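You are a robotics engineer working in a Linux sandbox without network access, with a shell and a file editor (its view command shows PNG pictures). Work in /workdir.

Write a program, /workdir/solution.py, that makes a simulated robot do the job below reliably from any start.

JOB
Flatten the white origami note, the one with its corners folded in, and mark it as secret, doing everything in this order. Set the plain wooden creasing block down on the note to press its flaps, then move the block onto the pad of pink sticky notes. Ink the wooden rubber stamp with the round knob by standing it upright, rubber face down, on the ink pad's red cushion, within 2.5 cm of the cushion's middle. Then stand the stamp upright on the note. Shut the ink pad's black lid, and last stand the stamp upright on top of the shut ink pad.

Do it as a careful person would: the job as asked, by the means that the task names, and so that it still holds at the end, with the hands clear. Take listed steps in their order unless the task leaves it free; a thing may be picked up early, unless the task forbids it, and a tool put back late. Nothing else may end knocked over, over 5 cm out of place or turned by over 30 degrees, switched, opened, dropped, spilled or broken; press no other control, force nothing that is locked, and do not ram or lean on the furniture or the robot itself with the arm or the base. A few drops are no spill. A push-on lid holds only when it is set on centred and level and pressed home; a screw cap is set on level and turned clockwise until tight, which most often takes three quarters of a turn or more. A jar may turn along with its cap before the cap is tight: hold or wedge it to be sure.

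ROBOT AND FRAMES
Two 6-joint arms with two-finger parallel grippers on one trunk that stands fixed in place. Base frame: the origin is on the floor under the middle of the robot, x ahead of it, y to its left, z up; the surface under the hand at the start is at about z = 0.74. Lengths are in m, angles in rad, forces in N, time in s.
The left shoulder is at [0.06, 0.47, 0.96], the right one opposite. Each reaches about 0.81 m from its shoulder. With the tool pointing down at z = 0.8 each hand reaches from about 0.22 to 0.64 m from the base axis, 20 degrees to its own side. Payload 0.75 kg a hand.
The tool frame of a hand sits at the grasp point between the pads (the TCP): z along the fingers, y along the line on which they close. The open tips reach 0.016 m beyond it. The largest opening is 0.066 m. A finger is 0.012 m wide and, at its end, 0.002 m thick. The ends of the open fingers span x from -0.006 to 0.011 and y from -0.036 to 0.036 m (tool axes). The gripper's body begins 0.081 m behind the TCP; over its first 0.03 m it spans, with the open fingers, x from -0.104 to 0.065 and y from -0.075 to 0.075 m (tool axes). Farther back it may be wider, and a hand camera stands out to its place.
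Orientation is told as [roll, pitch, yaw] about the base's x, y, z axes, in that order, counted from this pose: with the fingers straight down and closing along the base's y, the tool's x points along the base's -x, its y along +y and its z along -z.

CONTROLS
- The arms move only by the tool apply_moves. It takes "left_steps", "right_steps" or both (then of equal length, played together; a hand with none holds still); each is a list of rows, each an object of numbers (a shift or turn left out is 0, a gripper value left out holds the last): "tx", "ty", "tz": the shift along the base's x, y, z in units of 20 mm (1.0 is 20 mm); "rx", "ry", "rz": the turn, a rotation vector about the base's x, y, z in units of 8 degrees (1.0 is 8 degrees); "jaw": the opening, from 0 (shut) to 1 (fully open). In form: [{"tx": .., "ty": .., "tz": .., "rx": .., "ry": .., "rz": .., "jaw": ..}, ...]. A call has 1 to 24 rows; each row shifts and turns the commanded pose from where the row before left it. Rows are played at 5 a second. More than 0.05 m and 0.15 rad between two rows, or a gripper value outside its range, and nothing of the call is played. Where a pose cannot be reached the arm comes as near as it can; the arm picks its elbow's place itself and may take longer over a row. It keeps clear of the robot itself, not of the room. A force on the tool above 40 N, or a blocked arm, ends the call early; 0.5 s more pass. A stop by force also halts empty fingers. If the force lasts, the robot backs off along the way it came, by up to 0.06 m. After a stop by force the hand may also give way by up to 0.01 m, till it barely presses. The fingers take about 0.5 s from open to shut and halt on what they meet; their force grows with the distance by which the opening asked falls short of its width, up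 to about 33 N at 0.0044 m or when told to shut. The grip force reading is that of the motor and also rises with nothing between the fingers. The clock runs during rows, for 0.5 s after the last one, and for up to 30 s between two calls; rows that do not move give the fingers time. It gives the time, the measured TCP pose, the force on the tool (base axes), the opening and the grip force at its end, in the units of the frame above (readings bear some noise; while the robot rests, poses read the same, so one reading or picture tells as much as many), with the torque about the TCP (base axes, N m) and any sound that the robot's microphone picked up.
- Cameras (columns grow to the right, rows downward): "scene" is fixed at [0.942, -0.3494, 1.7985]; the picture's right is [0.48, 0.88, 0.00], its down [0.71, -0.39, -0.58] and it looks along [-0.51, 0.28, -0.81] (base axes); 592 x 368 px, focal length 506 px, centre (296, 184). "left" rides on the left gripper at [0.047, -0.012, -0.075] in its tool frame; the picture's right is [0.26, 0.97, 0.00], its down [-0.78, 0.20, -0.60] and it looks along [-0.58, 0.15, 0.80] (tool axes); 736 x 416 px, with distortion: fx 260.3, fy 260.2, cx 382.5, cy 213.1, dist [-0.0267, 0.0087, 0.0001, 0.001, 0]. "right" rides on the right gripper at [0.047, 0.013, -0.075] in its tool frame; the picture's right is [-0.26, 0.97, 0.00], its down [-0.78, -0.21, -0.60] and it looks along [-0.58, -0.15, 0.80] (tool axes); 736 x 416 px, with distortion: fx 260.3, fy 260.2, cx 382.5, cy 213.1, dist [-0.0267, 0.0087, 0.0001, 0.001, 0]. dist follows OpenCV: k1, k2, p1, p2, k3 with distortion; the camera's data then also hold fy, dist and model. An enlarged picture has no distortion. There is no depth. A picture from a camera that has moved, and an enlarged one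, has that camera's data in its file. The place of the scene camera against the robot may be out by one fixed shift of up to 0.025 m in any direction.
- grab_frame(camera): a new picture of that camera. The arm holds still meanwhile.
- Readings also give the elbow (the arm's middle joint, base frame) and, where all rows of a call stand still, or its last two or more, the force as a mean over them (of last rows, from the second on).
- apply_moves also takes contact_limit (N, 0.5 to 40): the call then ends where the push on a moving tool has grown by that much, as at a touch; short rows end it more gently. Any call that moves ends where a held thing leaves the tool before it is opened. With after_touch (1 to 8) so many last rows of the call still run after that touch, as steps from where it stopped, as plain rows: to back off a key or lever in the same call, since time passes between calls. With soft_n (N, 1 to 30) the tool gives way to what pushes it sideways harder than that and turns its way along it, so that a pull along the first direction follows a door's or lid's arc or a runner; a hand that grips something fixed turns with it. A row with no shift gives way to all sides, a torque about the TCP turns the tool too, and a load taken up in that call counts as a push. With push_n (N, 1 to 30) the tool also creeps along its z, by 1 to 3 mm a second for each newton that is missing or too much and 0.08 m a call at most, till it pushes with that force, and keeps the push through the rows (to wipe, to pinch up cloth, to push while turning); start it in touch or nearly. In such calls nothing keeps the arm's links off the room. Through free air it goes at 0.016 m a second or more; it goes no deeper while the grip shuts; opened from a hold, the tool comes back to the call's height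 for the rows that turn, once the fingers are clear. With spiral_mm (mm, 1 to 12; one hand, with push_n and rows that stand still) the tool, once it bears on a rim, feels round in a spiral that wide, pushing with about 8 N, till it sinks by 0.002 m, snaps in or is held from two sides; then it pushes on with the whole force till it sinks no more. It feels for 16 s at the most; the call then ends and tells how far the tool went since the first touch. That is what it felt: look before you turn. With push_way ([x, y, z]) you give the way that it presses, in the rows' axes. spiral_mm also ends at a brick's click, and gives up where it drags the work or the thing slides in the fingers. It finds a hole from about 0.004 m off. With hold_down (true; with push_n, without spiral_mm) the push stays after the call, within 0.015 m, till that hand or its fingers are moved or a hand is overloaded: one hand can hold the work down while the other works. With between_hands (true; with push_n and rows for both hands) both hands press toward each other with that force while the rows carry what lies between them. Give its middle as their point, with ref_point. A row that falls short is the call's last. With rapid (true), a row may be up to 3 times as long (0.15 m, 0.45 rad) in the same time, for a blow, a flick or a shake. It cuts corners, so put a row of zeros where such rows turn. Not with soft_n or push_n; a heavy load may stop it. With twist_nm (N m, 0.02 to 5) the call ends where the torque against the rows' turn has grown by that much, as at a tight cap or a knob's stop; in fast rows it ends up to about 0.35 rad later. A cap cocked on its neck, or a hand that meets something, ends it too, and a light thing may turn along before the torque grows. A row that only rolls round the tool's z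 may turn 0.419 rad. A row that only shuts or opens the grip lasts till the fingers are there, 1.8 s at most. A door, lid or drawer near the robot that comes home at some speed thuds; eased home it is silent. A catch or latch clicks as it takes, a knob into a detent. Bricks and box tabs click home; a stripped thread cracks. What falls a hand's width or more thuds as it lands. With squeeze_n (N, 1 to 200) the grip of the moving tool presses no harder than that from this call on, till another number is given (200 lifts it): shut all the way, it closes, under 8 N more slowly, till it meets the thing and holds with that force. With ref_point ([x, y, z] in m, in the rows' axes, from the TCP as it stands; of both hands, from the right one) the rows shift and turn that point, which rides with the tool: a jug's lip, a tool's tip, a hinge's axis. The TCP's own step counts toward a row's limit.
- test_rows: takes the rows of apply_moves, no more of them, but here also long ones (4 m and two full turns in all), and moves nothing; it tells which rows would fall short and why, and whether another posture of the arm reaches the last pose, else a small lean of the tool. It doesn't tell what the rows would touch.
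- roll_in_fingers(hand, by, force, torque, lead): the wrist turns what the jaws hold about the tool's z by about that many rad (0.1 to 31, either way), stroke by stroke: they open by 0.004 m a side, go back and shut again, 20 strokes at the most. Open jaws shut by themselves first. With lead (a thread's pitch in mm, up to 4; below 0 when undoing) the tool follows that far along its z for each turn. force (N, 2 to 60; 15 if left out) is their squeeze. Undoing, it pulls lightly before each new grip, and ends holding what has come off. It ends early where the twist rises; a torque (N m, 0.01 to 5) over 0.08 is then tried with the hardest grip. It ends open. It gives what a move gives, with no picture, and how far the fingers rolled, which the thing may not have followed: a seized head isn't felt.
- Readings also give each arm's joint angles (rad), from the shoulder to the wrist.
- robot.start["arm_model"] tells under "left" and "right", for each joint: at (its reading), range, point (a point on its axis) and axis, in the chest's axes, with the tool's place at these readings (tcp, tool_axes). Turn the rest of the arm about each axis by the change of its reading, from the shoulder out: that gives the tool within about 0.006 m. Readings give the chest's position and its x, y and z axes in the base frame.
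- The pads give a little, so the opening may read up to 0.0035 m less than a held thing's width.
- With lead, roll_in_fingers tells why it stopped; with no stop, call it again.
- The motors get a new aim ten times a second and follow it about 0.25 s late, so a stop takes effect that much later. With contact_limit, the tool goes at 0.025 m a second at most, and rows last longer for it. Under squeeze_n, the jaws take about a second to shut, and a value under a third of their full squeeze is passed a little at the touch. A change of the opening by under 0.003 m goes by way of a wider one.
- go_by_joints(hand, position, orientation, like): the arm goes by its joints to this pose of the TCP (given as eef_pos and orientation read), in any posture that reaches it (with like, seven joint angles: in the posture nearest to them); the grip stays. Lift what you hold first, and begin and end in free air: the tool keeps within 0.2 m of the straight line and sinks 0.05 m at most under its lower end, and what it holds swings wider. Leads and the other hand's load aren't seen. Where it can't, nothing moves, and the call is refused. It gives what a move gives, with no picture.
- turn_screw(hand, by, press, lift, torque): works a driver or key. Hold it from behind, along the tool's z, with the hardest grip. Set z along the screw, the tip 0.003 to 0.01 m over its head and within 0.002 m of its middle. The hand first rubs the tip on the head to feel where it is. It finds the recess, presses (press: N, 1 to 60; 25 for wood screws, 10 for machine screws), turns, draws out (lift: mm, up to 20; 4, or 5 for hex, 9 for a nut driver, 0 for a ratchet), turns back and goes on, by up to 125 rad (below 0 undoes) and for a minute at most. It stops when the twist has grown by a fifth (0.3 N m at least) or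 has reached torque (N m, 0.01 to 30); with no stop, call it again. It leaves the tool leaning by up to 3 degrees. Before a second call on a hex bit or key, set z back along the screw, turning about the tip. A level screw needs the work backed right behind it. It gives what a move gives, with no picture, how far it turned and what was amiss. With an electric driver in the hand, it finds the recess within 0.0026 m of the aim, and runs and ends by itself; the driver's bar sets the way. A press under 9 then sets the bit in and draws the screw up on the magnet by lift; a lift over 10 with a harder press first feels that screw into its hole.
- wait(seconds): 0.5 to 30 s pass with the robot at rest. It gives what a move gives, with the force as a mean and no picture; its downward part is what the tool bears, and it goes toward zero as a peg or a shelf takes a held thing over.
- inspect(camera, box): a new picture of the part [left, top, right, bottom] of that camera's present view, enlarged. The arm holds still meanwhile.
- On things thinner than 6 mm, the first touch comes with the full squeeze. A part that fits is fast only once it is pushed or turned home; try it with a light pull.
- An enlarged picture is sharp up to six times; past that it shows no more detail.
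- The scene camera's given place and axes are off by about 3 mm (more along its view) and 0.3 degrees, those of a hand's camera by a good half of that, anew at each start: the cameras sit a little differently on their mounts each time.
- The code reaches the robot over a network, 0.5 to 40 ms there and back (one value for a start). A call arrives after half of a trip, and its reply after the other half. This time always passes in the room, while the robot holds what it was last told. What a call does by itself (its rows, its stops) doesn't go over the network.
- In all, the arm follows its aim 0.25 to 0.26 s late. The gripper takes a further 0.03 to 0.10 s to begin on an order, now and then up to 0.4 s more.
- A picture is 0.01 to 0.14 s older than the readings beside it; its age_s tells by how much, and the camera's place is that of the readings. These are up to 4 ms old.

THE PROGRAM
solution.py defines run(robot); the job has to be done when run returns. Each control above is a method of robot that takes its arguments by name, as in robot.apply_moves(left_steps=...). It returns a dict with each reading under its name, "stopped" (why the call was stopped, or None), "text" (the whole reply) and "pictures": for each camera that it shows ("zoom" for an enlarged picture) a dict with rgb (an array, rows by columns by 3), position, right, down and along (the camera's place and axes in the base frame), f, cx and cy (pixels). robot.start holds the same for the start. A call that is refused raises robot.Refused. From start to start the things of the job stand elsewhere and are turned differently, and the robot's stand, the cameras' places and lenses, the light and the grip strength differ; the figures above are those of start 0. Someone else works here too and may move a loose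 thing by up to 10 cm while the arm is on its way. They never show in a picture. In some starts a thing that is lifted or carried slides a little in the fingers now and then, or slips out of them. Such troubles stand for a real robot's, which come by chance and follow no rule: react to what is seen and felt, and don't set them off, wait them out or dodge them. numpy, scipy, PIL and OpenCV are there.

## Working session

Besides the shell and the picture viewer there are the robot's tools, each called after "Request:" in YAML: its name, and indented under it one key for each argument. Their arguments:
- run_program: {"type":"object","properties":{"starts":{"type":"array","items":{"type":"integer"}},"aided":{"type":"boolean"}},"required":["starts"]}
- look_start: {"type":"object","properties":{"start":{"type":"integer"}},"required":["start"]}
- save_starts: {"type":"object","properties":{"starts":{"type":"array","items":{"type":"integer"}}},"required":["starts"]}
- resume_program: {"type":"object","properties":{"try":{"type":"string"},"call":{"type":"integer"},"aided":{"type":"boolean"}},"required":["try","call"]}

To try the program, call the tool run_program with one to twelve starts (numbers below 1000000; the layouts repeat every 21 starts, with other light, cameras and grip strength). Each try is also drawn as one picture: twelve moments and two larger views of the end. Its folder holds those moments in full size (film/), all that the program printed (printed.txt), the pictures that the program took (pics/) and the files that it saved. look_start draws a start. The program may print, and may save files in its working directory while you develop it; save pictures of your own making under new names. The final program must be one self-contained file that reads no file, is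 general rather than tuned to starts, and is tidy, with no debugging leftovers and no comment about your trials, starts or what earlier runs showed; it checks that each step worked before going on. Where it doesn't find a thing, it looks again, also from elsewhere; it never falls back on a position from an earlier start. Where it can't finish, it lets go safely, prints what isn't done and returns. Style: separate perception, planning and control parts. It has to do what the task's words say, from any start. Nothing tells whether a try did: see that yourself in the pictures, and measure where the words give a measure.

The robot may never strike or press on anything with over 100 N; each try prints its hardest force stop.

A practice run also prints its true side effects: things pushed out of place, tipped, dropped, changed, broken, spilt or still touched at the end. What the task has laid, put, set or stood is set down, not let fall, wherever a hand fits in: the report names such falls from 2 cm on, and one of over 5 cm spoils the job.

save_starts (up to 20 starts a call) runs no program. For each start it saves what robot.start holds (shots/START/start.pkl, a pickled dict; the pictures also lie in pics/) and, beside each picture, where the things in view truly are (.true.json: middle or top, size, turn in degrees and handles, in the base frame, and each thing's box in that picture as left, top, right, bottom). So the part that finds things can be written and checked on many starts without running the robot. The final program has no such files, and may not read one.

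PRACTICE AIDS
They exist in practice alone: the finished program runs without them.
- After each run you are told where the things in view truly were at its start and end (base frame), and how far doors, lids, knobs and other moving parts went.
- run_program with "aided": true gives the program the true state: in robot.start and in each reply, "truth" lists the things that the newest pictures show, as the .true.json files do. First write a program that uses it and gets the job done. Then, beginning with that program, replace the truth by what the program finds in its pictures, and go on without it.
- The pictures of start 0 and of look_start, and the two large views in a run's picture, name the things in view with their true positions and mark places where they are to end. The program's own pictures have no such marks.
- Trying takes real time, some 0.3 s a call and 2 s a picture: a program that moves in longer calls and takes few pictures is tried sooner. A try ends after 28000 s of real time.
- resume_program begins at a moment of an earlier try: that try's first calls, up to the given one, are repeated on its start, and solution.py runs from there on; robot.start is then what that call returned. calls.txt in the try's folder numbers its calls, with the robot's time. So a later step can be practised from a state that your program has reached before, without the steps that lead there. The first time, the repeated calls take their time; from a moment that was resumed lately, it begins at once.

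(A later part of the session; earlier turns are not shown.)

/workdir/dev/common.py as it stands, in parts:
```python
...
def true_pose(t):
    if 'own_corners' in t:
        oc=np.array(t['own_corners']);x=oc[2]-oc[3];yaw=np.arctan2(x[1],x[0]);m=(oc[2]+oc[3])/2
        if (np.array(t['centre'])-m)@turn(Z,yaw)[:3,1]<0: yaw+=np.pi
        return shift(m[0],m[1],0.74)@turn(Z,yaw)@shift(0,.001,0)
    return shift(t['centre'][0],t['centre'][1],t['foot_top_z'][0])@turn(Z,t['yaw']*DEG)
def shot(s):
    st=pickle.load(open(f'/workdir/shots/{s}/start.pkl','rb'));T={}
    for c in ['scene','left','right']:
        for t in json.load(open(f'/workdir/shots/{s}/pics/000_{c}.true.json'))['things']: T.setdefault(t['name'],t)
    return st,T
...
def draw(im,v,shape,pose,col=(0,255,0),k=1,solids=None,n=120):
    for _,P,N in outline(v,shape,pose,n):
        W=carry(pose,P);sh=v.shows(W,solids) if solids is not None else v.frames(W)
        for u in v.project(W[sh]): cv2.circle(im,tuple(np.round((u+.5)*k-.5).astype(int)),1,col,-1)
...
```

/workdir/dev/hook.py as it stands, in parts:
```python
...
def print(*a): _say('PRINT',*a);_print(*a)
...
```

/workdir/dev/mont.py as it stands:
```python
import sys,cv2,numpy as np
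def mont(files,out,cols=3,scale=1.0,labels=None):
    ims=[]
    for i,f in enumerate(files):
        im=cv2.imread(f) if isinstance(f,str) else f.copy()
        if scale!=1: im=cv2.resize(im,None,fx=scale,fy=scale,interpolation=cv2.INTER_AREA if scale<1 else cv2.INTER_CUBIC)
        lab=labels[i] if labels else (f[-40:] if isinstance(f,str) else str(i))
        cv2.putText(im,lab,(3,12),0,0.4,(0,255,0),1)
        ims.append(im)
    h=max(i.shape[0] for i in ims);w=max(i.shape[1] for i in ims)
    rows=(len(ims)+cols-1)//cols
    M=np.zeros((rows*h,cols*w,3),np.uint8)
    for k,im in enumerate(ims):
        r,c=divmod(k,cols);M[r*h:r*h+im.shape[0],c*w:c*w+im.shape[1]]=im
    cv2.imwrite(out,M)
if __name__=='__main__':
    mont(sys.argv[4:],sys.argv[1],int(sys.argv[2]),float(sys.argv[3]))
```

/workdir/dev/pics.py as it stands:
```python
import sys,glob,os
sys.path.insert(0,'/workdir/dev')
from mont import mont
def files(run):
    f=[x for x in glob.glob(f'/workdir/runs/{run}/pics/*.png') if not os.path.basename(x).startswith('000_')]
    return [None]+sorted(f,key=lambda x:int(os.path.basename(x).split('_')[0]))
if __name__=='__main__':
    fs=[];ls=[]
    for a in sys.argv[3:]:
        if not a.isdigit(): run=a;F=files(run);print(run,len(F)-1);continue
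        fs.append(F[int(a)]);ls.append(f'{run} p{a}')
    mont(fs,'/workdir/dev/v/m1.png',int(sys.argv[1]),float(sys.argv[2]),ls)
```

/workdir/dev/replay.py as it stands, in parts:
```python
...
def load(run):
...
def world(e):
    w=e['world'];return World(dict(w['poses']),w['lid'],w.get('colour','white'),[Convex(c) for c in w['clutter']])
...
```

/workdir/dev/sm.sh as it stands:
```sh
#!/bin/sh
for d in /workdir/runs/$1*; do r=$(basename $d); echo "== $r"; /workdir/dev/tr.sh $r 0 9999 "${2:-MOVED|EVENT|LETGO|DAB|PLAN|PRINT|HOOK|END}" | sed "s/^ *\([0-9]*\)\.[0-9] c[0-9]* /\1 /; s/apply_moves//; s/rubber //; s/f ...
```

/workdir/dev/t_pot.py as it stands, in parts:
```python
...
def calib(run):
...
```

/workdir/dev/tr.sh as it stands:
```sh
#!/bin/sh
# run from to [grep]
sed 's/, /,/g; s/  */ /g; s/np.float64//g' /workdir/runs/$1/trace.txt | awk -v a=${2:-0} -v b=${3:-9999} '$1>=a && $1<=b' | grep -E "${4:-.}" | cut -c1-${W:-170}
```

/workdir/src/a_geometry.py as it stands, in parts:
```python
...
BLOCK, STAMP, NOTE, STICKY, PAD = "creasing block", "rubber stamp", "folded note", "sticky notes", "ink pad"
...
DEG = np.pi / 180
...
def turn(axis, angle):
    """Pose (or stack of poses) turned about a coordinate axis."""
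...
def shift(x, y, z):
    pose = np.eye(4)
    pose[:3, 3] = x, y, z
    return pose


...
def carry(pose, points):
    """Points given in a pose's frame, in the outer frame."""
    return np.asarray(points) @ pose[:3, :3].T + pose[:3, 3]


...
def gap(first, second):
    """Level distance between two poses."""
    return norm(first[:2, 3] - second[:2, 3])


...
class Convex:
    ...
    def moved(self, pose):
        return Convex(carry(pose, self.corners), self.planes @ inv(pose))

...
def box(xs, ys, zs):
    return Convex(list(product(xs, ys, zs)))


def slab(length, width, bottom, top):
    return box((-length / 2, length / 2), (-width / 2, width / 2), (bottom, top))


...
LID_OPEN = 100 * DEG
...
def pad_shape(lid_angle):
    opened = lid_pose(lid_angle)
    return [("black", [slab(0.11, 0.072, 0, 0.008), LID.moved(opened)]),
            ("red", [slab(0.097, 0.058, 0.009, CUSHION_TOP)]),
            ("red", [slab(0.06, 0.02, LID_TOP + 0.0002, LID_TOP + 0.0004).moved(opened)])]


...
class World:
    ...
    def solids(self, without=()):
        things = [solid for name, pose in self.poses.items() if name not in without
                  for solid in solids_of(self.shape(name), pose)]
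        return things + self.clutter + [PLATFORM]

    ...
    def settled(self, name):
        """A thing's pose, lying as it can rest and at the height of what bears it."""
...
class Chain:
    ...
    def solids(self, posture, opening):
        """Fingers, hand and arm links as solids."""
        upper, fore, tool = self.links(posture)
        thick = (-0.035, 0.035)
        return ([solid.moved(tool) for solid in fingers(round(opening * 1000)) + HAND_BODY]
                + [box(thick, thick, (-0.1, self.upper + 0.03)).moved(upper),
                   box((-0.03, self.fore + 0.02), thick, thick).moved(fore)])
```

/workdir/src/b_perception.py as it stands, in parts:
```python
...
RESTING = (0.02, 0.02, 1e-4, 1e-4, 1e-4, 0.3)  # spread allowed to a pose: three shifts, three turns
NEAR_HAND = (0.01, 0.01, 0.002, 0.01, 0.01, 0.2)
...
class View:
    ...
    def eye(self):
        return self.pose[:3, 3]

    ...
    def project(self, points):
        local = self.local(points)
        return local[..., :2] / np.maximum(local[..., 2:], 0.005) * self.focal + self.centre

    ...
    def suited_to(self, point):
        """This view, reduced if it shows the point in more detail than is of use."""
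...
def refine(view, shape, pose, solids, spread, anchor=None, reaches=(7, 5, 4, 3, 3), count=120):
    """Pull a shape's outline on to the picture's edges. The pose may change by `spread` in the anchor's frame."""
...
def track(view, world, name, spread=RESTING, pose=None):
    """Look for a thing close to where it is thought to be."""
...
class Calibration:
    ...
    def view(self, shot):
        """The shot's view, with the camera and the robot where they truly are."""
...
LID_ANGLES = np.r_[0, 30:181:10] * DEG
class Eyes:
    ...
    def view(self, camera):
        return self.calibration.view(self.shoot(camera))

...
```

Request:
run_program:
  starts: [1,44,45,47,48,49]
  aided: true

```text
start 1: the program ran to its end; ended at 297 s after 279 calls; force stops 0; side effects: none; picture: runs/017_start1/film.png
truly, at the start (base frame, m): creasing block middle [0.308, -0.312, 0.752], turned 49.0 degrees; folded note middle [0.283, -0.1, 0.744], its own corners [[0.296, -0.067, 0.761], [0.279, -0.134, 0.76], [0.257, -0.237, 0.752], [0.327, 0.033, 0.751]], 58% lying open; sticky notes middle [0.248, 0.105, 0.745], turned 120.0 degrees; rubber stamp middle [0.511, -0.199, 0.777], turned -135.0 degrees; ink pad middle [0.535, -0.032, 0.746], turned -60.0 degrees; ink pad lid middle [0.578, -0.007, 0.784], turned to 100.1 degrees (shut 0.0, open 178.0); pencil middle [0.367, -0.381, 0.827], turned -134.0 degrees; colored pencil middle [0.361, -0.387, 0.826], turned -135.0 degrees; colored pencil middle [0.355, -0.393, 0.827], turned -136.0 degrees; pencil pot middle [0.348, -0.374, 0.788], turned -135.0 degrees; eraser middle [0.319, -0.407, 0.749], turned -79.0 degrees; tape spool middle [0.298, -0.455, 0.784], turned -65.0 degrees; tape roll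 middle [0.296, -0.451, 0.783], turned -65.0 degrees; tape dispenser middle [0.297, -0.455, 0.768], turned -65.0 degrees; pen cap middle [0.251, -0.45, 0.745], turned 157.0 degrees; black pen middle [0.228, -0.504, 0.745], turned 157.0 degrees
truly, at the end (base frame, m): creasing block middle [0.245, 0.116, 0.762], turned -75.0 degrees; folded note middle [0.299, -0.105, 0.744], its own corners [[0.31, -0.073, 0.761], [0.297, -0.14, 0.76], [0.28, -0.244, 0.752], [0.336, 0.03, 0.751]], 58% lying open; sticky notes middle [0.248, 0.106, 0.745], turned 120.0 degrees; rubber stamp middle [0.528, -0.025, 0.794], turned -60.0 degrees; ink pad middle [0.534, -0.031, 0.746], turned -59.0 degrees; ink pad lid middle [0.534, -0.031, 0.755], turned to -0.0 degrees (shut 0.0, open 178.0); colored pencil middle [0.355, -0.393, 0.827], turned -136.0 degrees; colored pencil middle [0.361, -0.387, 0.826], turned -135.0 degrees; pencil middle [0.367, -0.381, 0.827], turned -134.0 degrees; pencil pot middle [0.348, -0.374, 0.788], turned -135.0 degrees; tape spool middle [0.298, -0.455, 0.784], turned -65.0 degrees; tape roll middle [0.296, -0.451, 0.783], turned -65.0 degrees; tape dispenser middle [0.297, -0.455, 0.768], turned -65.0 degrees; eraser middle [0.319, -0.407, 0.749], turned -79.0 degrees; pen cap middle [0.251, -0.45, 0.745], turned 157.0 degrees; black pen middle [0.228, -0.504, 0.745], turned 157.0 degrees
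truly, parts that move: ink pad lid turns from 0 (shut) to 178 (open) degrees: 100.1 at the start, -0 to 100.3 on the way, -0 at the end; crayon case lid turns from 0 (shut) to 115 (open) degrees: -0 at the start, -0 to -0 on the way, -0 at the end; hole punch lever turns from 0 (shut) to 27 (open) degrees: -0 at the start, -0 to -0 on the way, -0 at the end
Trying again, as the creasing block has moved.

start 44: the program ran to its end; ended at 277 s after 228 calls; force stops 0; side effects: none; picture: runs/017_start44/film.png
truly, at the start (base frame, m): creasing block middle [0.508, -0.272, 0.752], turned 65.0 degrees; folded note middle [0.283, -0.1, 0.744], its own corners [[0.296, -0.067, 0.761], [0.279, -0.134, 0.76], [0.257, -0.237, 0.752], [0.327, 0.033, 0.751]], 58% lying open; sticky notes middle [0.28, 0.154, 0.745], turned 67.0 degrees; rubber stamp middle [0.446, -0.241, 0.777], turned -135.0 degrees; ink pad middle [0.532, -0.008, 0.746], turned -21.0 degrees; ink pad lid middle [0.55, 0.038, 0.784], turned to 100.1 degrees (shut 0.0, open 178.0); pencil middle [0.367, -0.381, 0.827], turned -134.0 degrees; colored pencil middle [0.361, -0.387, 0.826], turned -135.0 degrees; colored pencil middle [0.355, -0.393, 0.827], turned -136.0 degrees; pencil pot middle [0.348, -0.374, 0.788], turned -135.0 degrees; eraser middle [0.319, -0.407, 0.749], turned -79.0 degrees; tape spool middle [0.298, -0.455, 0.784], turned -65.0 degrees; tape roll middle [0.296, -0.451, 0.783], turned -65.0 degrees; tape dispenser middle [0.297, -0.455, 0.768], turned -65.0 degrees; pen cap middle [0.251, -0.45, 0.745], turned 157.0 degrees; black pen middle [0.228, -0.504, 0.745], turned 157.0 degrees
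truly, at the end (base frame, m): creasing block middle [0.282, 0.149, 0.762], turned -111.0 degrees; folded note middle [0.273, -0.101, 0.744], its own corners [[0.287, -0.069, 0.761], [0.268, -0.135, 0.76], [0.243, -0.238, 0.752], [0.32, 0.031, 0.751]], 58% lying open; sticky notes middle [0.28, 0.154, 0.745], turned 67.0 degrees; rubber stamp middle [0.533, -0.006, 0.794], turned -125.0 degrees; ink pad middle [0.532, -0.008, 0.746], turned -21.0 degrees; ink pad lid middle [0.532, -0.008, 0.755], turned to -0.0 degrees (shut 0.0, open 178.0); colored pencil middle [0.355, -0.393, 0.827], turned -136.0 degrees; colored pencil middle [0.361, -0.387, 0.826], turned -135.0 degrees; pencil middle [0.367, -0.381, 0.827], turned -134.0 degrees; tape spool middle [0.298, -0.455, 0.784], turned -65.0 degrees; tape roll middle [0.296, -0.451, 0.783], turned -65.0 degrees; pencil pot middle [0.348, -0.374, 0.788], turned -135.0 degrees; tape dispenser middle [0.297, -0.455, 0.768], turned -65.0 degrees; eraser middle [0.319, -0.407, 0.749], turned -79.0 degrees; black pen middle [0.228, -0.504, 0.745], turned 157.0 degrees; used-up tape core middle [0.237, -0.619, 0.749], turned -135.0 degrees
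truly, parts that move: ink pad lid turns from 0 (shut) to 178 (open) degrees: 100.1 at the start, -0 to 100.1 on the way, -0 at the end; crayon case lid turns from 0 (shut) to 115 (open) degrees: -0 at the start, -0 to -0 on the way, -0 at the end; hole punch lever turns from 0 (shut) to 27 (open) degrees: -0 at the start, -0 to -0 on the way, -0 at the end

start 45: the program ran to its end; ended at 259 s after 256 calls; force stops 0; side effects: none; picture: runs/017_start45/film.png
truly, at the start (base frame, m): creasing block middle [0.426, -0.296, 0.752], turned -76.0 degrees; folded note middle [0.319, -0.135, 0.744], its own corners [[0.331, -0.103, 0.761], [0.314, -0.169, 0.76], [0.292, -0.272, 0.752], [0.362, -0.002, 0.751]], 58% lying open; sticky notes middle [0.518, 0.192, 0.745], turned 142.0 degrees; rubber stamp middle [0.626, -0.111, 0.777], turned -135.0 degrees; ink pad middle [0.486, 0.053, 0.746], turned 12.0 degrees; ink pad lid middle [0.475, 0.102, 0.784], turned to 100.1 degrees (shut 0.0, open 178.0); pencil middle [0.402, -0.417, 0.827], turned -134.0 degrees; colored pencil middle [0.396, -0.423, 0.826], turned -135.0 degrees; colored pencil middle [0.39, -0.428, 0.827], turned -136.0 degrees; pencil pot middle [0.383, -0.41, 0.788], turned -135.0 degrees; eraser middle [0.354, -0.443, 0.749], turned -79.0 degrees; tape spool middle [0.333, -0.491, 0.784], turned -65.0 degrees; tape roll middle [0.331, -0.487, 0.783], turned -65.0 degrees; tape dispenser middle [0.332, -0.49, 0.768], turned -65.0 degrees; pen cap middle [0.286, -0.486, 0.745], turned 157.0 degrees
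truly, at the end (base frame, m): creasing block middle [0.52, 0.193, 0.762], turned -96.0 degrees; folded note middle [0.333, -0.152, 0.743], its own corners [[0.349, -0.121, 0.761], [0.325, -0.185, 0.76], [0.29, -0.285, 0.744], [0.39, -0.024, 0.744]], 58% lying open; sticky notes middle [0.518, 0.192, 0.745], turned 142.0 degrees; rubber stamp middle [0.319, -0.139, 0.777], turned 165.0 degrees; ink pad middle [0.486, 0.052, 0.746], turned 12.0 degrees; ink pad lid middle [0.486, 0.051, 0.755], turned to -0.0 degrees (shut 0.0, open 178.0); colored pencil middle [0.39, -0.428, 0.827], turned -136.0 degrees; colored pencil middle [0.396, -0.423, 0.826], turned -135.0 degrees; pencil middle [0.402, -0.417, 0.827], turned -134.0 degrees; pencil pot middle [0.383, -0.41, 0.788], turned -135.0 degrees; tape spool middle [0.333, -0.491, 0.784], turned -65.0 degrees; tape roll middle [0.331, -0.487, 0.783], turned -65.0 degrees; eraser middle [0.354, -0.443, 0.749], turned -79.0 degrees; tape dispenser middle [0.332, -0.49, 0.768], turned -65.0 degrees; pen cap middle [0.286, -0.486, 0.745], turned 157.0 degrees; black pen middle [0.263, -0.54, 0.745], turned 157.0 degrees
truly, parts that move: ink pad lid turns from 0 (shut) to 178 (open) degrees: 100.1 at the start, -0 to 100.3 on the way, -0 at the end; crayon case lid turns from 0 (shut) to 115 (open) degrees: -0 at the start, -0 to -0 on the way, -0 at the end; hole punch lever turns from 0 (shut) to 27 (open) degrees: -0 at the start, -0 to -0 on the way, -0 at the end
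Trying again, as the lid is not seen to be shut.
Stopped, as the ink pad is nowhere to be seen. Not done: shut the ink pad; stand the stamp on the shut ink pad; check that all has stayed in place.

start 47: the program ran to its end; ended at 263 s after 217 calls; force stops 0; side effects: none; picture: runs/017_start47/film.png
truly, at the start (base frame, m): creasing block middle [0.516, -0.265, 0.752], turned -54.0 degrees; folded note middle [0.283, -0.17, 0.744], its own corners [[0.296, -0.138, 0.761], [0.279, -0.204, 0.76], [0.257, -0.308, 0.752], [0.327, -0.037, 0.751]], 58% lying open; sticky notes middle [0.325, 0.089, 0.745], turned -174.0 degrees; rubber stamp middle [0.502, -0.157, 0.777], turned -135.0 degrees; ink pad middle [0.471, -0.013, 0.746], turned -148.0 degrees; ink pad lid middle [0.498, -0.055, 0.784], turned to 100.1 degrees (shut 0.0, open 178.0); pencil middle [0.367, -0.452, 0.827], turned -134.0 degrees; colored pencil middle [0.361, -0.458, 0.826], turned -135.0 degrees; colored pencil middle [0.355, -0.463, 0.827], turned -136.0 degrees; pencil pot middle [0.348, -0.445, 0.788], turned -135.0 degrees; eraser middle [0.319, -0.478, 0.749], turned -79.0 degrees; tape spool middle [0.298, -0.526, 0.784], turned -65.0 degrees; tape roll middle [0.296, -0.522, 0.783], turned -65.0 degrees; tape dispenser middle [0.297, -0.525, 0.768], turned -65.0 degrees; letter sheet middle [0.633, 0.251, 0.74], its own corners [[0.601, 0.425, 0.74], [0.457, 0.264, 0.74], [0.664, 0.077, 0.74], [0.809, 0.238, 0.74]], 100% lying open; pen cap middle [0.251, -0.521, 0.745], turned 157.0 degrees
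truly, at the end (base frame, m): creasing block middle [0.323, 0.09, 0.762], turned 127.0 degrees; folded note middle [0.283, -0.171, 0.744], its own corners [[0.296, -0.139, 0.761], [0.279, -0.205, 0.76], [0.256, -0.309, 0.751], [0.326, -0.038, 0.751]], 58% lying open; sticky notes middle [0.325, 0.089, 0.745], turned -174.0 degrees; rubber stamp middle [0.469, -0.01, 0.794], turned -134.0 degrees; ink pad middle [0.472, -0.011, 0.746], turned -148.0 degrees; ink pad lid middle [0.472, -0.01, 0.755], turned to -0.0 degrees (shut 0.0, open 178.0); pencil middle [0.367, -0.452, 0.827], turned -134.0 degrees; colored pencil middle [0.355, -0.463, 0.827], turned -136.0 degrees; colored pencil middle [0.361, -0.458, 0.826], turned -135.0 degrees; pencil pot middle [0.348, -0.445, 0.788], turned -135.0 degrees; tape spool middle [0.298, -0.526, 0.784], turned -65.0 degrees; tape roll middle [0.296, -0.522, 0.783], turned -65.0 degrees; eraser middle [0.319, -0.478, 0.749], turned -79.0 degrees; tape dispenser middle [0.297, -0.525, 0.768], turned -65.0 degrees; pen cap middle [0.251, -0.521, 0.745], turned 157.0 degrees; black pen middle [0.228, -0.575, 0.745], turned 157.0 degrees
truly, parts that move: ink pad lid turns from 0 (shut) to 178 (open) degrees: 100.1 at the start, -0 to 100.2 on the way, -0 at the end; crayon case lid turns from 0 (shut) to 115 (open) degrees: -0 at the start, -0 to -0 on the way, -0 at the end; hole punch lever turns from 0 (shut) to 27 (open) degrees: -0 at the start, -0 to -0 on the way, -0 at the end

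start 48: the program ran to its end; ended at 269 s after 248 calls; force stops 0; side effects: none; picture: runs/017_start48/film.png
truly, at the start (base frame, m): creasing block middle [0.289, -0.309, 0.752], turned 62.0 degrees; folded note middle [0.283, -0.1, 0.744], its own corners [[0.296, -0.067, 0.761], [0.279, -0.134, 0.76], [0.257, -0.237, 0.752], [0.327, 0.033, 0.751]], 58% lying open; sticky notes middle [0.434, 0.215, 0.745], turned 34.0 degrees; rubber stamp middle [0.499, -0.085, 0.777], turned -135.0 degrees; ink pad middle [0.591, 0.054, 0.746], turned -62.0 degrees; ink pad lid middle [0.636, 0.077, 0.784], turned to 100.1 degrees (shut 0.0, open 178.0); pencil middle [0.367, -0.381, 0.827], turned -134.0 degrees; colored pencil middle [0.361, -0.387, 0.826], turned -135.0 degrees; colored pencil middle [0.355, -0.393, 0.827], turned -136.0 degrees; pencil pot middle [0.348, -0.374, 0.788], turned -135.0 degrees; eraser middle [0.319, -0.407, 0.749], turned -79.0 degrees; tape spool middle [0.298, -0.455, 0.784], turned -65.0 degrees; tape roll middle [0.296, -0.451, 0.783], turned -65.0 degrees; tape dispenser middle [0.297, -0.455, 0.768], turned -65.0 degrees; pen cap middle [0.251, -0.45, 0.745], turned 157.0 degrees; letter sheet middle [0.633, 0.322, 0.74], its own corners [[0.601, 0.496, 0.74], [0.457, 0.335, 0.74], [0.664, 0.148, 0.74], [0.809, 0.309, 0.74]], 100% lying open
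truly, at the end (base frame, m): creasing block middle [0.434, 0.216, 0.762], turned 80.0 degrees; folded note middle [0.309, -0.095, 0.742], its own corners [[0.325, -0.064, 0.761], [0.303, -0.128, 0.753], [0.27, -0.229, 0.745], [0.363, 0.034, 0.746]], 58% lying open; sticky notes middle [0.434, 0.215, 0.745], turned 34.0 degrees; rubber stamp middle [0.294, -0.1, 0.777], turned -179.0 degrees; ink pad middle [0.593, 0.052, 0.746], turned -62.0 degrees; ink pad lid middle [0.592, 0.051, 0.755], turned to -0.0 degrees (shut 0.0, open 178.0); tape roll middle [0.296, -0.451, 0.783], turned -65.0 degrees; colored pencil middle [0.355, -0.393, 0.827], turned -136.0 degrees; colored pencil middle [0.361, -0.387, 0.826], turned -135.0 degrees; pencil middle [0.367, -0.381, 0.827], turned -134.0 degrees; used-up tape core middle [0.237, -0.619, 0.749], turned -135.0 degrees; tape dispenser middle [0.297, -0.455, 0.768], turned -65.0 degrees; pencil pot middle [0.348, -0.374, 0.788], turned -135.0 degrees; letter sheet middle [0.633, 0.322, 0.74], its own corners [[0.601, 0.496, 0.74], [0.457, 0.335, 0.74], [0.664, 0.148, 0.74], [0.809, 0.309, 0.74]], 100% lying open
truly, parts that move: ink pad lid turns from 0 (shut) to 178 (open) degrees: 100.1 at the start, -0 to 100.1 on the way, -0 at the end; crayon case lid turns from 0 (shut) to 115 (open) degrees: -0 at the start, -0 to -0 on the way, -0 at the end; hole punch lever turns from 0 (shut) to 27 (open) degrees: -0 at the start, -0 to -0 on the way, -0 at the end; embosser lever turns from 0 (shut) to 18 (open) degrees: -0 at the start, -0 to -0 on the way, -0 at the end
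Trying again, as the right arm was stopped: stopped in row 14 (right hand): the held thing left the tool; the commanded pose is now the measured one.
Trying again, as the lid is not seen to be shut.
Stopped, as the ink pad is nowhere to be seen. Not done: shut the ink pad; stand the stamp on the shut ink pad; check that all has stayed in place.

start 49: the program ran to its end; ended at 254 s after 207 calls; force stops 0; side effects: none; picture: runs/017_start49/film.png
truly, at the start (base frame, m): creasing block middle [0.38, -0.315, 0.752], turned 137.0 degrees; folded note middle [0.283, -0.17, 0.744], its own corners [[0.296, -0.138, 0.761], [0.279, -0.205, 0.76], [0.257, -0.308, 0.752], [0.327, -0.037, 0.751]], 58% lying open; sticky notes middle [0.416, 0.134, 0.745], turned 121.0 degrees; rubber stamp middle [0.527, -0.1, 0.777], turned -135.0 degrees; ink pad middle [0.486, 0.016, 0.746], turned 44.0 degrees; ink pad lid middle [0.452, 0.052, 0.784], turned to 100.1 degrees (shut 0.0, open 178.0); pencil middle [0.366, -0.452, 0.827], turned -134.0 degrees; colored pencil middle [0.361, -0.458, 0.826], turned -135.0 degrees; colored pencil middle [0.355, -0.464, 0.827], turned -136.0 degrees; pencil pot middle [0.348, -0.445, 0.788], turned -135.0 degrees; eraser middle [0.319, -0.478, 0.749], turned -79.0 degrees; tape spool middle [0.298, -0.526, 0.784], turned -65.0 degrees; tape roll middle [0.296, -0.522, 0.783], turned -65.0 degrees; tape dispenser middle [0.297, -0.525, 0.768], turned -65.0 degrees; letter sheet middle [0.633, 0.251, 0.74], its own corners [[0.601, 0.425, 0.74], [0.457, 0.264, 0.74], [0.664, 0.077, 0.74], [0.809, 0.238, 0.74]], 100% lying open
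truly, at the end (base frame, m): creasing block middle [0.417, 0.132, 0.762], turned 76.0 degrees; folded note middle [0.288, -0.171, 0.744], its own corners [[0.301, -0.139, 0.761], [0.283, -0.205, 0.76], [0.26, -0.308, 0.751], [0.332, -0.038, 0.751]], 58% lying open; sticky notes middle [0.416, 0.134, 0.745], turned 121.0 degrees; rubber stamp middle [0.49, 0.013, 0.794], turned -122.0 degrees; ink pad middle [0.487, 0.016, 0.746], turned 44.0 degrees; ink pad lid middle [0.487, 0.015, 0.755], turned to -0.0 degrees (shut 0.0, open 178.0); colored pencil middle [0.355, -0.464, 0.827], turned -136.0 degrees; colored pencil middle [0.361, -0.458, 0.826], turned -135.0 degrees; pencil middle [0.366, -0.452, 0.827], turned -134.0 degrees; tape spool middle [0.298, -0.526, 0.784], turned -65.0 degrees; tape roll middle [0.296, -0.522, 0.783], turned -65.0 degrees; pencil pot middle [0.348, -0.445, 0.788], turned -135.0 degrees; tape dispenser middle [0.297, -0.525, 0.768], turned -65.0 degrees; eraser middle [0.319, -0.478, 0.749], turned -79.0 degrees; black pen middle [0.228, -0.575, 0.745], turned 157.0 degrees; used-up tape core middle [0.237, -0.689, 0.749], turned -135.0 degrees
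truly, parts that move: ink pad lid turns from 0 (shut) to 178 (open) degrees: 100.1 at the start, -0 to 100.1 on the way, -0 at the end; crayon case lid turns from 0 (shut) to 115 (open) degrees: -0 at the start, -0 to -0 on the way, -0 at the end; hole punch lever turns from 0 (shut) to 27 (open) degrees: -0 at the start, -0 to -0 on the way, -0 at the end
```

```bash
cd /workdir; dev/sm.sh 017
```

```text
== 017_start1
37 p24 block -> note right 2.8 tilt 30 x16 |60 p25 MOVED block [52,18,0] |60 p33 ! the block has moved.|65 p34 block -> note right 1.1 tilt 110 side 67|83 p41 LETGO  [(3,6)]|92 p47 block -> sticky right 0.8 tilt 110 side 67|136 p62 stamp -> pad right 0.7 tilt 30|171 p79 stamp -> note right 1.2 tilt 32 side 12|190 p86 DAB  [(6.3,2)]|192 p87 DAB  [(4.4,2)]|194 p88 DAB  [(1.9,1)]|196 p89 DAB  [(0.1,1)]|197 p90 DAB  [(-1.9,1)]|200 p90 MOVED note [19.5,-7.1] |200 p91 LETGO  [(9,1)]|225 p101 thud|232 p112 stamp -> pad right 0.8 tilt 30|297 p146 END cpu 54|
== 017_start44
40 p19 block -> note right 3.8 tilt 20 x-29 |81 p32 LETGO  [(1.4,3)]|89 p36 block -> sticky left 0.8 tilt 30|132 p47 stamp -> pad right 1.1 tilt 40|168 p58 stamp -> note right 1.8 tilt 32 side -12|192 p65 DAB  [(-0.1,1)]|195 p66 DAB  [(-2.2,1)]|196 p67 DAB  [(-3.6,1)]|198 p67 MOVED note [-8.5,-0.5] |198 p68 LETGO  [(3.2,1)]|232 p82 stamp -> pad right 1.3 tilt 40|276 p102 END cpu 36|
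== 017_start45
38 p19 block -> note right 0.1 tilt 10|60 p26 LETGO  [(4.2,2)]|68 p30 block -> sticky left 2.3 tilt 40 side -1|110 p41 stamp -> pad right 3.6 tilt 40|146 p54 stamp -> note right 1.6 tilt 40|168 p61 DAB  [(3.7,0)]|170 p62 DAB  [(1.4,1)]|172 p62 MOVED note [4.5,-2.5] |172 p63 DAB  [(-0.9,1)]|174 p63 MOVED note [11,-15.4] |174 p64 LETGO  [(6.6,1)]|212 p94 thud|218 p97 ! the lid is not seen to be shut.|254 p145 Stopped,as the pad is nowhere to be seen. Not done: shut the ink pad; stand the s|259 p145 END cpu 51|
== 017_start47
40 p17 block -> note right 0.1 tilt 0|64 p24 LETGO  [(-0.1,9)]|72 p28 block -> sticky right 0.8 tilt 30|121 p39 stamp -> pad right 1.3 tilt 23 side -12|157 p48 stamp -> note right 1.5 tilt 16 side -12|174 p57 DAB  [(-0.6,2)]|177 p58 DAB  [(-1.7,2)]|179 p59 LETGO  [(2.4,2)]|203 p68 thud|208 p72 stamp -> pad right 0.6 tilt 20|262 p99 END cpu 37|
== 017_start48
42 p20 block -> note right 2 tilt 30 x16 |63 p24 MOVED block [-3,123,-40] |63 p24 EVENT [] stopped in row 14 (right hand): the held thing left the tool; the commande|63 p24 ! the right arm was stopped: stopped in row 14 (right hand): the held thing left th|66 p29 block -> note right 0 tilt 0|84 p36 LETGO  [(1.3,7)]|92 p40 block -> sticky left 0.7 tilt 20|132 p51 stamp -> pad left 3.5 tilt 50|169 p64 stamp -> note left 4.4 tilt 51 side -12|192 p71 DAB  [(0.6,1)]|193 p72 DAB  [(-0.8,2)]|195 p73 DAB  [(-2.9,1)]|197 p73 MOVED note [9,3.1] |197 p74 DAB  [(-6.2,1)]|199 p74 MOVED note [17.5,0.5] |199 p75 LETGO  [(3.7,1)]|223 p86 thud|229 p89 ! the lid is not seen to be shut.|265 p130 Stopped,as the pad is nowhere to be seen. Not done: shut the ink pad; stand the s|269 p130 END cpu 40|
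== 017_start49
41 p19 block -> note right 0.2 tilt 10|65 p26 LETGO  [(2.8,4)]|74 p30 block -> sticky left 3.9 tilt 40 x16 |117 p39 stamp -> pad right 2.4 tilt 32 side -12|151 p50 stamp -> note right 1.5 tilt 40|172 p57 DAB  [(-0.6,1)]|174 p57 MOVED note [5,-1] |174 p58 LETGO  [(3.2,1)]|206 p65 thud|210 p69 stamp -> pad right 1 tilt 30|254 p89 END cpu 31|
```

```bash
cd /workdir; for r in 017_start45 017_start48; do dev/tr.sh $r 210 300 'STATE| pad ' | cut -c7-110 | head -9; done; cd dev; python3 pics.py 4 0.62 017_start45 95 97 017_start48 87 89 >/dev/null
```

```text
 c198 p97 STATE ('left',) False inked 100.0 -0.0
 c201 p100 track (100,'sceneZ') k pad 0.40 (s0.37 f0.37 v0.71) err [-6.7,-0.9,-0.0] yaw -3 lean 0/0 UNSU
 c202 p101 search_at (101,'sceneZ') k pad 0.51 (s0.48 f0.45 v0.73) err [0.7,10.9,-0.0] yaw 178 lean 0/0 
 c204 p102 track (102,'left') k pad 0.40 (s0.37 f0.30 v0.87) err [2.5,3.9,2.0] yaw -2 lean 0/0 UNSURE
 c206 p104 track (104,'sceneZ') k pad 0.36 (s0.33 f0.31 v0.99) err [-6.8,0.1,-0.0] yaw -2 lean 0/0 UNSUR
 c207 p105 search_at (105,'sceneZ') k pad 0.60 (s0.56 f0.37 v0.99) err [1.5,9.2,-0.0] yaw -180 lean 0/0 
 c208 p106 search_at (106,'leftZ') k pad 0.34 (s0.32 f0.44 v0.46) err [-120.1,-101.0,0.0] yaw -169 lean 
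 c209 p107 search_at (107,'leftZ') k pad 0.31 (s0.29 f0.31 v0.83) err [-2.9,13.6,-0.0] yaw -179 lean 0/0
 c212 p109 track (109,'sceneZ') k pad 0.32 (s0.29 f0.32 v0.99) err [2.8,2.2,0.0] yaw -1 lean 0/0 UNSURE
 c180 p84 track (84,'left') k pad 0.71 (s0.69 f0.45 v0.41) err [-5.9,13.7,-0.6] yaw -0 lean 0/0 UNSURE
 c182 p86 track (86,'sceneZ') k pad 1.01 (s0.92 f0.86 v0.99) err [-4.2,7.8,-0.0] yaw -1 lean 0/0 
 c182 p86 track (84,'left') k pad 0.71 (s0.69 f0.46 v0.40) err [-5.8,13.3,-0.8] yaw -0 lean 0/0 UNSURE
 c197 p89 STATE ('left',) False inked 100.0 -0.0
 c200 p92 track (92,'sceneZ') k pad 0.32 (s0.29 f0.31 v0.99) err [-3.0,8.9,0.0] yaw 0 lean 0/0 UNSURE
 c201 p93 search_at (93,'sceneZ') k pad 0.34 (s0.30 f0.32 v0.99) err [-6.0,15.1,0.0] yaw 0 lean 0/0 UNSU
 c203 p94 track (94,'left') k pad 0.40 (s0.64 f0.22 v0.40) err [-3.1,3.7,0.3] yaw -7 lean 0/0 UNSURE
 c205 p96 track (96,'sceneZ') k pad 0.33 (s0.30 f0.31 v0.99) err [-2.7,9.0,0.0] yaw 0 lean 0/0 UNSURE
 c206 p97 search_at (97,'sceneZ') k pad 0.33 (s0.30 f0.31 v0.99) err [-2.5,9.1,0.0] yaw 1 lean 0/0 UNSUR
```

View /workdir/dev/v/m1.png

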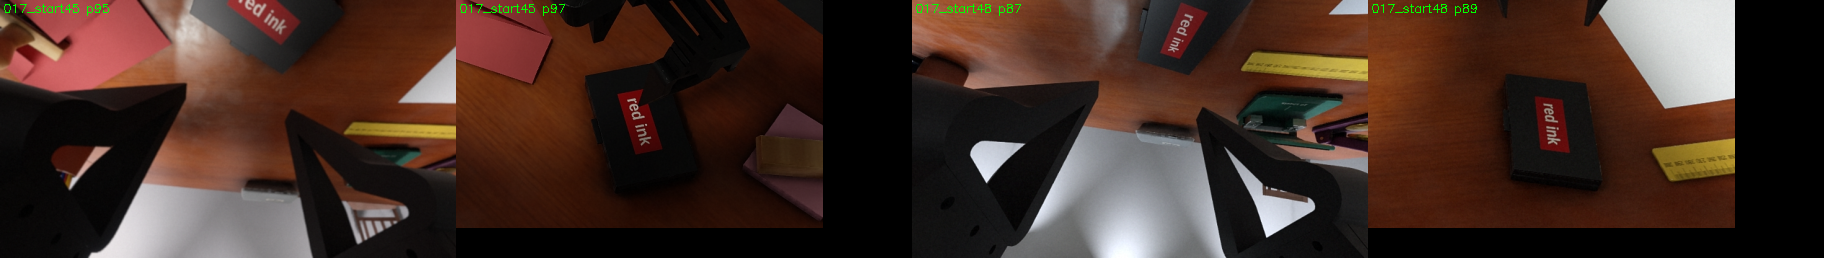

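```bash
cd /workdir/dev; cat > t_lid2.py <<'E'
from t_pot import *
import os
ims=[]
for run in sorted(os.listdir('/workdir/runs')):
    try: l=[x for x in open(f'/workdir/runs/{run}/trace.txt') if ' STATE ' in x]
    except: continue
    if not l or run<'013': continue
    D,shots,cal,pid,sh=calib(run);p=int(l[0].split()[2][1:])
    es=[e for e in D['log'] if 'view' in e and e['view']['id']<p and e['name']==PAD and e['res'][1]>.75];w=world(es[-1]);w.poses[PAD]=es[-1]['res'][0]
    pose=w.settled(PAD);out=[]
    for i in (p-2,p):
        v=cal.view(sh(i));R=[refine(v.suited_to(pose[:3,3]),pad_shape(a),pose,w.solids(without=(PAD,NOTE)),RESTING,reaches=(14,10,7,5,3)) for a in LID_ANGLES]
        w.lid_angle=0;t=track(v,w,PAD)
        r=R[0];out.append(f'{r.score:.2f} s{r.support:.2f} f{r.fill:.2f} v{r.shown:.2f} track {t.score:.2f} other {max(x.score for x in R[1:]):.2f}')
        if run>'017' and i==p:
            g=np.stack(np.broadcast_arrays(np.arange(-.07,.07,.0005)[None],np.arange(.05,-.05,-.0005)[:,None],.016),-1)
            im=cv2.remap(bgr(v,.5),v.project(carry(t.pose,g)).astype(np.float32),None,1)
            for a,b in((56,37.5),(30,10)): cv2.rectangle(im,(int(140-2*a),int(100-2*b)),(int(140+2*a),int(100+2*b)),(0,255,0),1)
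            ims.append(im)
    print(run,' | '.join(out))
cv2.imwrite('v/m1.png',np.hstack(ims))
E
python3 t_lid2.py
```

```text
013_start0 0.78 s0.75 f0.69 v0.33 track 0.74 other 0.67 | 0.85 s0.77 f0.89 v0.88 track 0.86 other 0.53
014_start11 0.75 s0.71 f0.82 v0.52 track 0.75 other 0.55 | 0.74 s0.67 f0.96 v0.69 track 0.74 other 0.69
014_start4 0.79 s0.73 f0.73 v0.95 track 0.79 other 0.30 | 0.69 s0.62 f0.89 v0.80 track 0.71 other 0.69
014_start8 0.49 s0.43 f0.67 v0.81 track 0.62 other 0.39 | 0.84 s0.78 f0.84 v0.64 track 0.84 other 0.71
017_start1 0.95 s0.91 f0.91 v0.40 track 0.91 other 0.56 | 1.04 s0.97 f0.96 v0.75 track 1.04 other 0.62
017_start44 0.54 s0.67 f0.79 v0.27 track 0.53 other 0.58 | 0.76 s0.67 f0.91 v0.94 track 0.75 other 0.52
017_start45 0.59 s0.56 f0.68 v0.52 track 0.75 other 0.60 | 0.69 s0.62 f0.94 v0.76 track 0.78 other 0.50
017_start47 0.75 s0.72 f0.80 v0.38 track 0.77 other 0.74 | 0.65 s0.57 f0.87 v0.92 track 0.66 other 0.68
017_start48 0.67 s0.62 f0.79 v0.71 track 0.67 other 0.51 | 0.73 s0.65 f0.86 v0.98 track 0.79 other 0.53
017_start49 0.44 s0.66 f0.43 v0.25 track 0.45 other 0.34 | 0.89 s0.81 f0.89 v0.94 track 0.88 other 0.69
```

View /workdir/dev/v/m1.png

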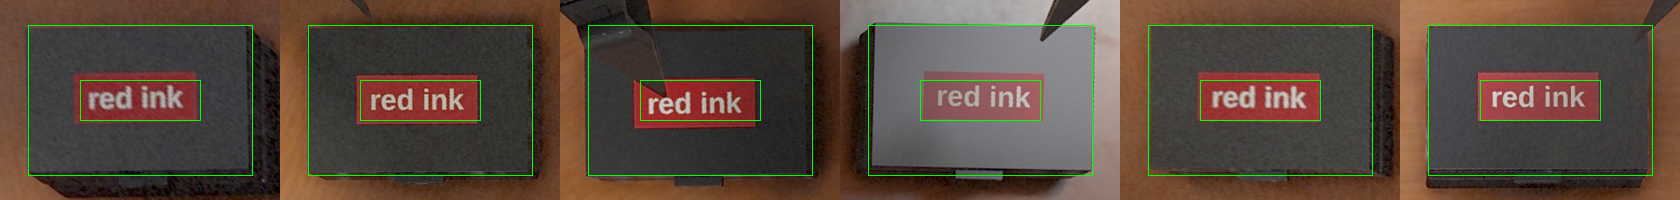

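```bash
cd /workdir/dev; cat > t_lid3.py <<'E'
from t_pot import *
import os,sol
cases=[]
for run in sorted(os.listdir('/workdir/runs')):
    if run[:3] not in('014','017'): continue
    D,shots,view=load(run);seen=set()
    for e in D['log']:
        if 'view' in e and e['name']==PAD and e['kind']=='track' and e['view']['id'] not in seen and e['res'][3]>.5:
            T=shots[e['view']['id']]['truth'];seen.add(e['view']['id']);w=world(e);a=T['ink pad lid']['now']*DEG
            if abs(a-w.lid_angle)<.1 and gap(e['res'][0],true_pose(T[PAD]))<.015: cases.append((view(e['view']).suited_to(e['res'][0][:3,3]),w,e['res'][0]))
print(len(cases),sum(w.lid_angle==0 for _,w,_ in cases))
def ev(L=.112,W=.075,lo=.008,top=.016,hy=.037,hz=.008,bt=.008,lab=.0245,tab=0,cl=.097,cw=.058):
    out={0:[],1:[]}
    def shape(a):
        H=shift(0,hy,hz);o=H@turn(X,-a)@inv(H)
        return [('black',[slab(.11,.072,0,bt),slab(L,W,lo,top).moved(o)]+[box((-.012,.012),(-.041,-.036),(top-.003,top)).moved(o)]*tab),('red',[slab(cl,cw,.009,.013)]),('red',[slab(.0605,lab,top+.0002,top+.0004).moved(o)])]
    S={0:shape(0),1:shape(LID_OPEN)}
    for v,w,p in cases: k=int(w.lid_angle>0);out[k].append(refine(v,S[k],p,w.solids(without=(PAD,NOTE)),NEAR_HAND).score)
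    return [(round(float(np.mean(x)),3),round(float(np.percentile(x,10)),2)) for x in out.values()]
if __name__=='__main__':
  n=dict(L=.11,W=.072)
  for k in [dict(lab=.02),{},n,dict(n,top=.017),dict(n,top=.017,tab=1),dict(n,top=.017,tab=1,lo=.012,bt=.012,hz=.013,hy=.036),dict(n,top=.017,tab=1,lo=.012,bt=.011,hz=.008),dict(n,top=.017,tab=1,lo=.012,bt=.011,hz=.01,hy=.038)]: print(k,ev(**k))
  st,T=shot(0);print(T[PAD],T['ink pad lid'])
E
python3 t_lid3.py
```

```text
39 18
{'lab': 0.02} [(0.836, 0.65), (0.879, 0.71)]
{} [(0.859, 0.68), (0.896, 0.8)]
{'L': 0.11, 'W': 0.072} [(0.866, 0.58), (0.922, 0.84)]
{'L': 0.11, 'W': 0.072, 'top': 0.017} [(0.879, 0.58), (0.912, 0.82)]
{'L': 0.11, 'W': 0.072, 'top': 0.017, 'tab': 1} [(0.884, 0.61), (0.908, 0.8)]
{'L': 0.11, 'W': 0.072, 'top': 0.017, 'tab': 1, 'lo': 0.012, 'bt': 0.012, 'hz': 0.013, 'hy': 0.036} [(0.902, 0.65), (0.759, 0.52)]
{'L': 0.11, 'W': 0.072, 'top': 0.017, 'tab': 1, 'lo': 0.012, 'bt': 0.011, 'hz': 0.008} [(0.906, 0.64), (0.829, 0.72)]
{'L': 0.11, 'W': 0.072, 'top': 0.017, 'tab': 1, 'lo': 0.012, 'bt': 0.011, 'hz': 0.01, 'hy': 0.038} [(0.906, 0.64), (0.812, 0.71)]
{'name': 'ink pad', 'centre': [0.53, 0.068, 0.746], 'size': [0.11, 0.072, 0.013], 'yaw': -11.0, 'tilt': 0, 'foot_top_z': [0.74, 0.753], 'box': [341, 228, 386, 277]} {'name': 'ink pad lid', 'centre': [0.54, 0.117, 0.784], 'handles': [[0.541, 0.122, 0.823]], 'moves': 'turns', 'axis': [-0.98, 0.19, 0.0], 'pivot': [0.537, 0.105, 0.748], 'now': 100.1, 'shut_open': [0.0, 178.0], 'box': [370, 210, 400, 267]}
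```

```bash
cd /workdir/dev; cat > /tmp/t.py <<'E'
from t_lid3 import *
k=dict(L=.11,W=.072,lo=.008,top=.017,hy=.037,hz=.008,bt=.008,cl=.097,cw=.058)
f=lambda k:sum(x[0] for x in ev(tab=1,**k))
best=f(k)
for it in range(3):
  for n in k:
    for d in(.001,-.001):
        k2=dict(k);k2[n]=round(k[n]+d,4);s=f(k2)
        if s>best+.001: best,k=s,k2
print(k,ev(tab=1,**k),ev(tab=0,**k))
o=np.eye(4);top=k['top'];S=[('black',[slab(.11,.072,0,k['bt']),slab(k['L'],k['W'],k['lo'],top)]+[box((-.012,.012),(-.041,-.036),(top-.003,top))]),('red',[slab(.0605,.0245,top+.0002,top+.0004)])]
R=sorted([(refine(v,S,p,w.solids(without=(PAD,NOTE)),NEAR_HAND),v,w) for v,w,p in cases if w.lid_angle==0],key=lambda x:x[0].score)[:4]
fs=[]
for i,(r,v,w) in enumerate(R):
    im=cv2.resize(bgr(v),None,fx=440/v.size[0],fy=440/v.size[0]);draw(im,v,S,r.pose,k=440/v.size[0],solids=w.solids(without=(PAD,NOTE)));fs.append(f'/tmp/r{i}.png');cv2.imwrite(fs[-1],im)
mont(fs,'/workdir/dev/v/m1.png',4,1,[f'{r.score:.2f}' for r,_,_ in R])
E
PYTHONPATH=. python3 /tmp/t.py
```

```text
Traceback (most recent call last):
  File "/tmp/t.py", line 1, in <module>
    from t_lid3 import *
  File "/workdir/dev/t_lid3.py", line 1, in <module>
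    from t_pot import *
  File "/workdir/dev/t_pot.py", line 1, in <module>
    from replay import *
  File "/workdir/dev/replay.py", line 1, in <module>
    from common import *
  File "/workdir/dev/common.py", line 2, in <module>
    import numpy as np,cv2
ModuleNotFoundError: No module named 'cv2'
```

View /workdir/dev/v/m1.png

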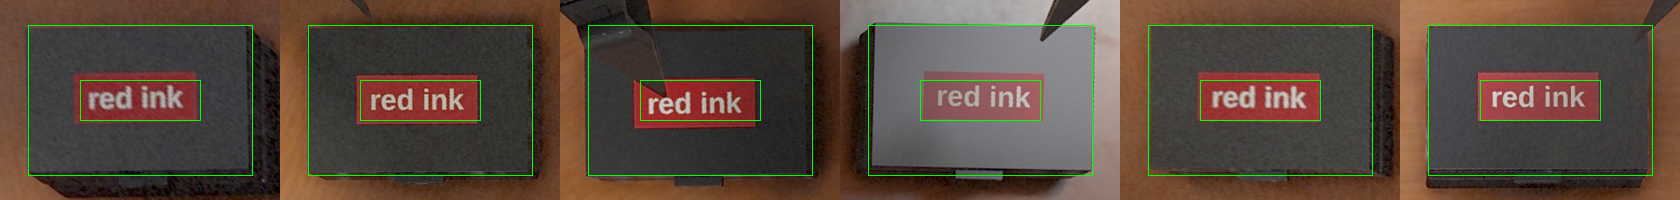

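```bash
cd /workdir/dev; cp /tmp/t.py t_tmp.py; python3 t_tmp.py
```

```text
39 18
{'L': 0.109, 'W': 0.072, 'lo': 0.008, 'top': 0.016, 'hy': 0.037, 'hz': 0.008, 'bt': 0.009, 'cl': 0.097, 'cw': 0.059} [(0.9, 0.61), (0.942, 0.82)] [(0.86, 0.54), (0.942, 0.85)]
```

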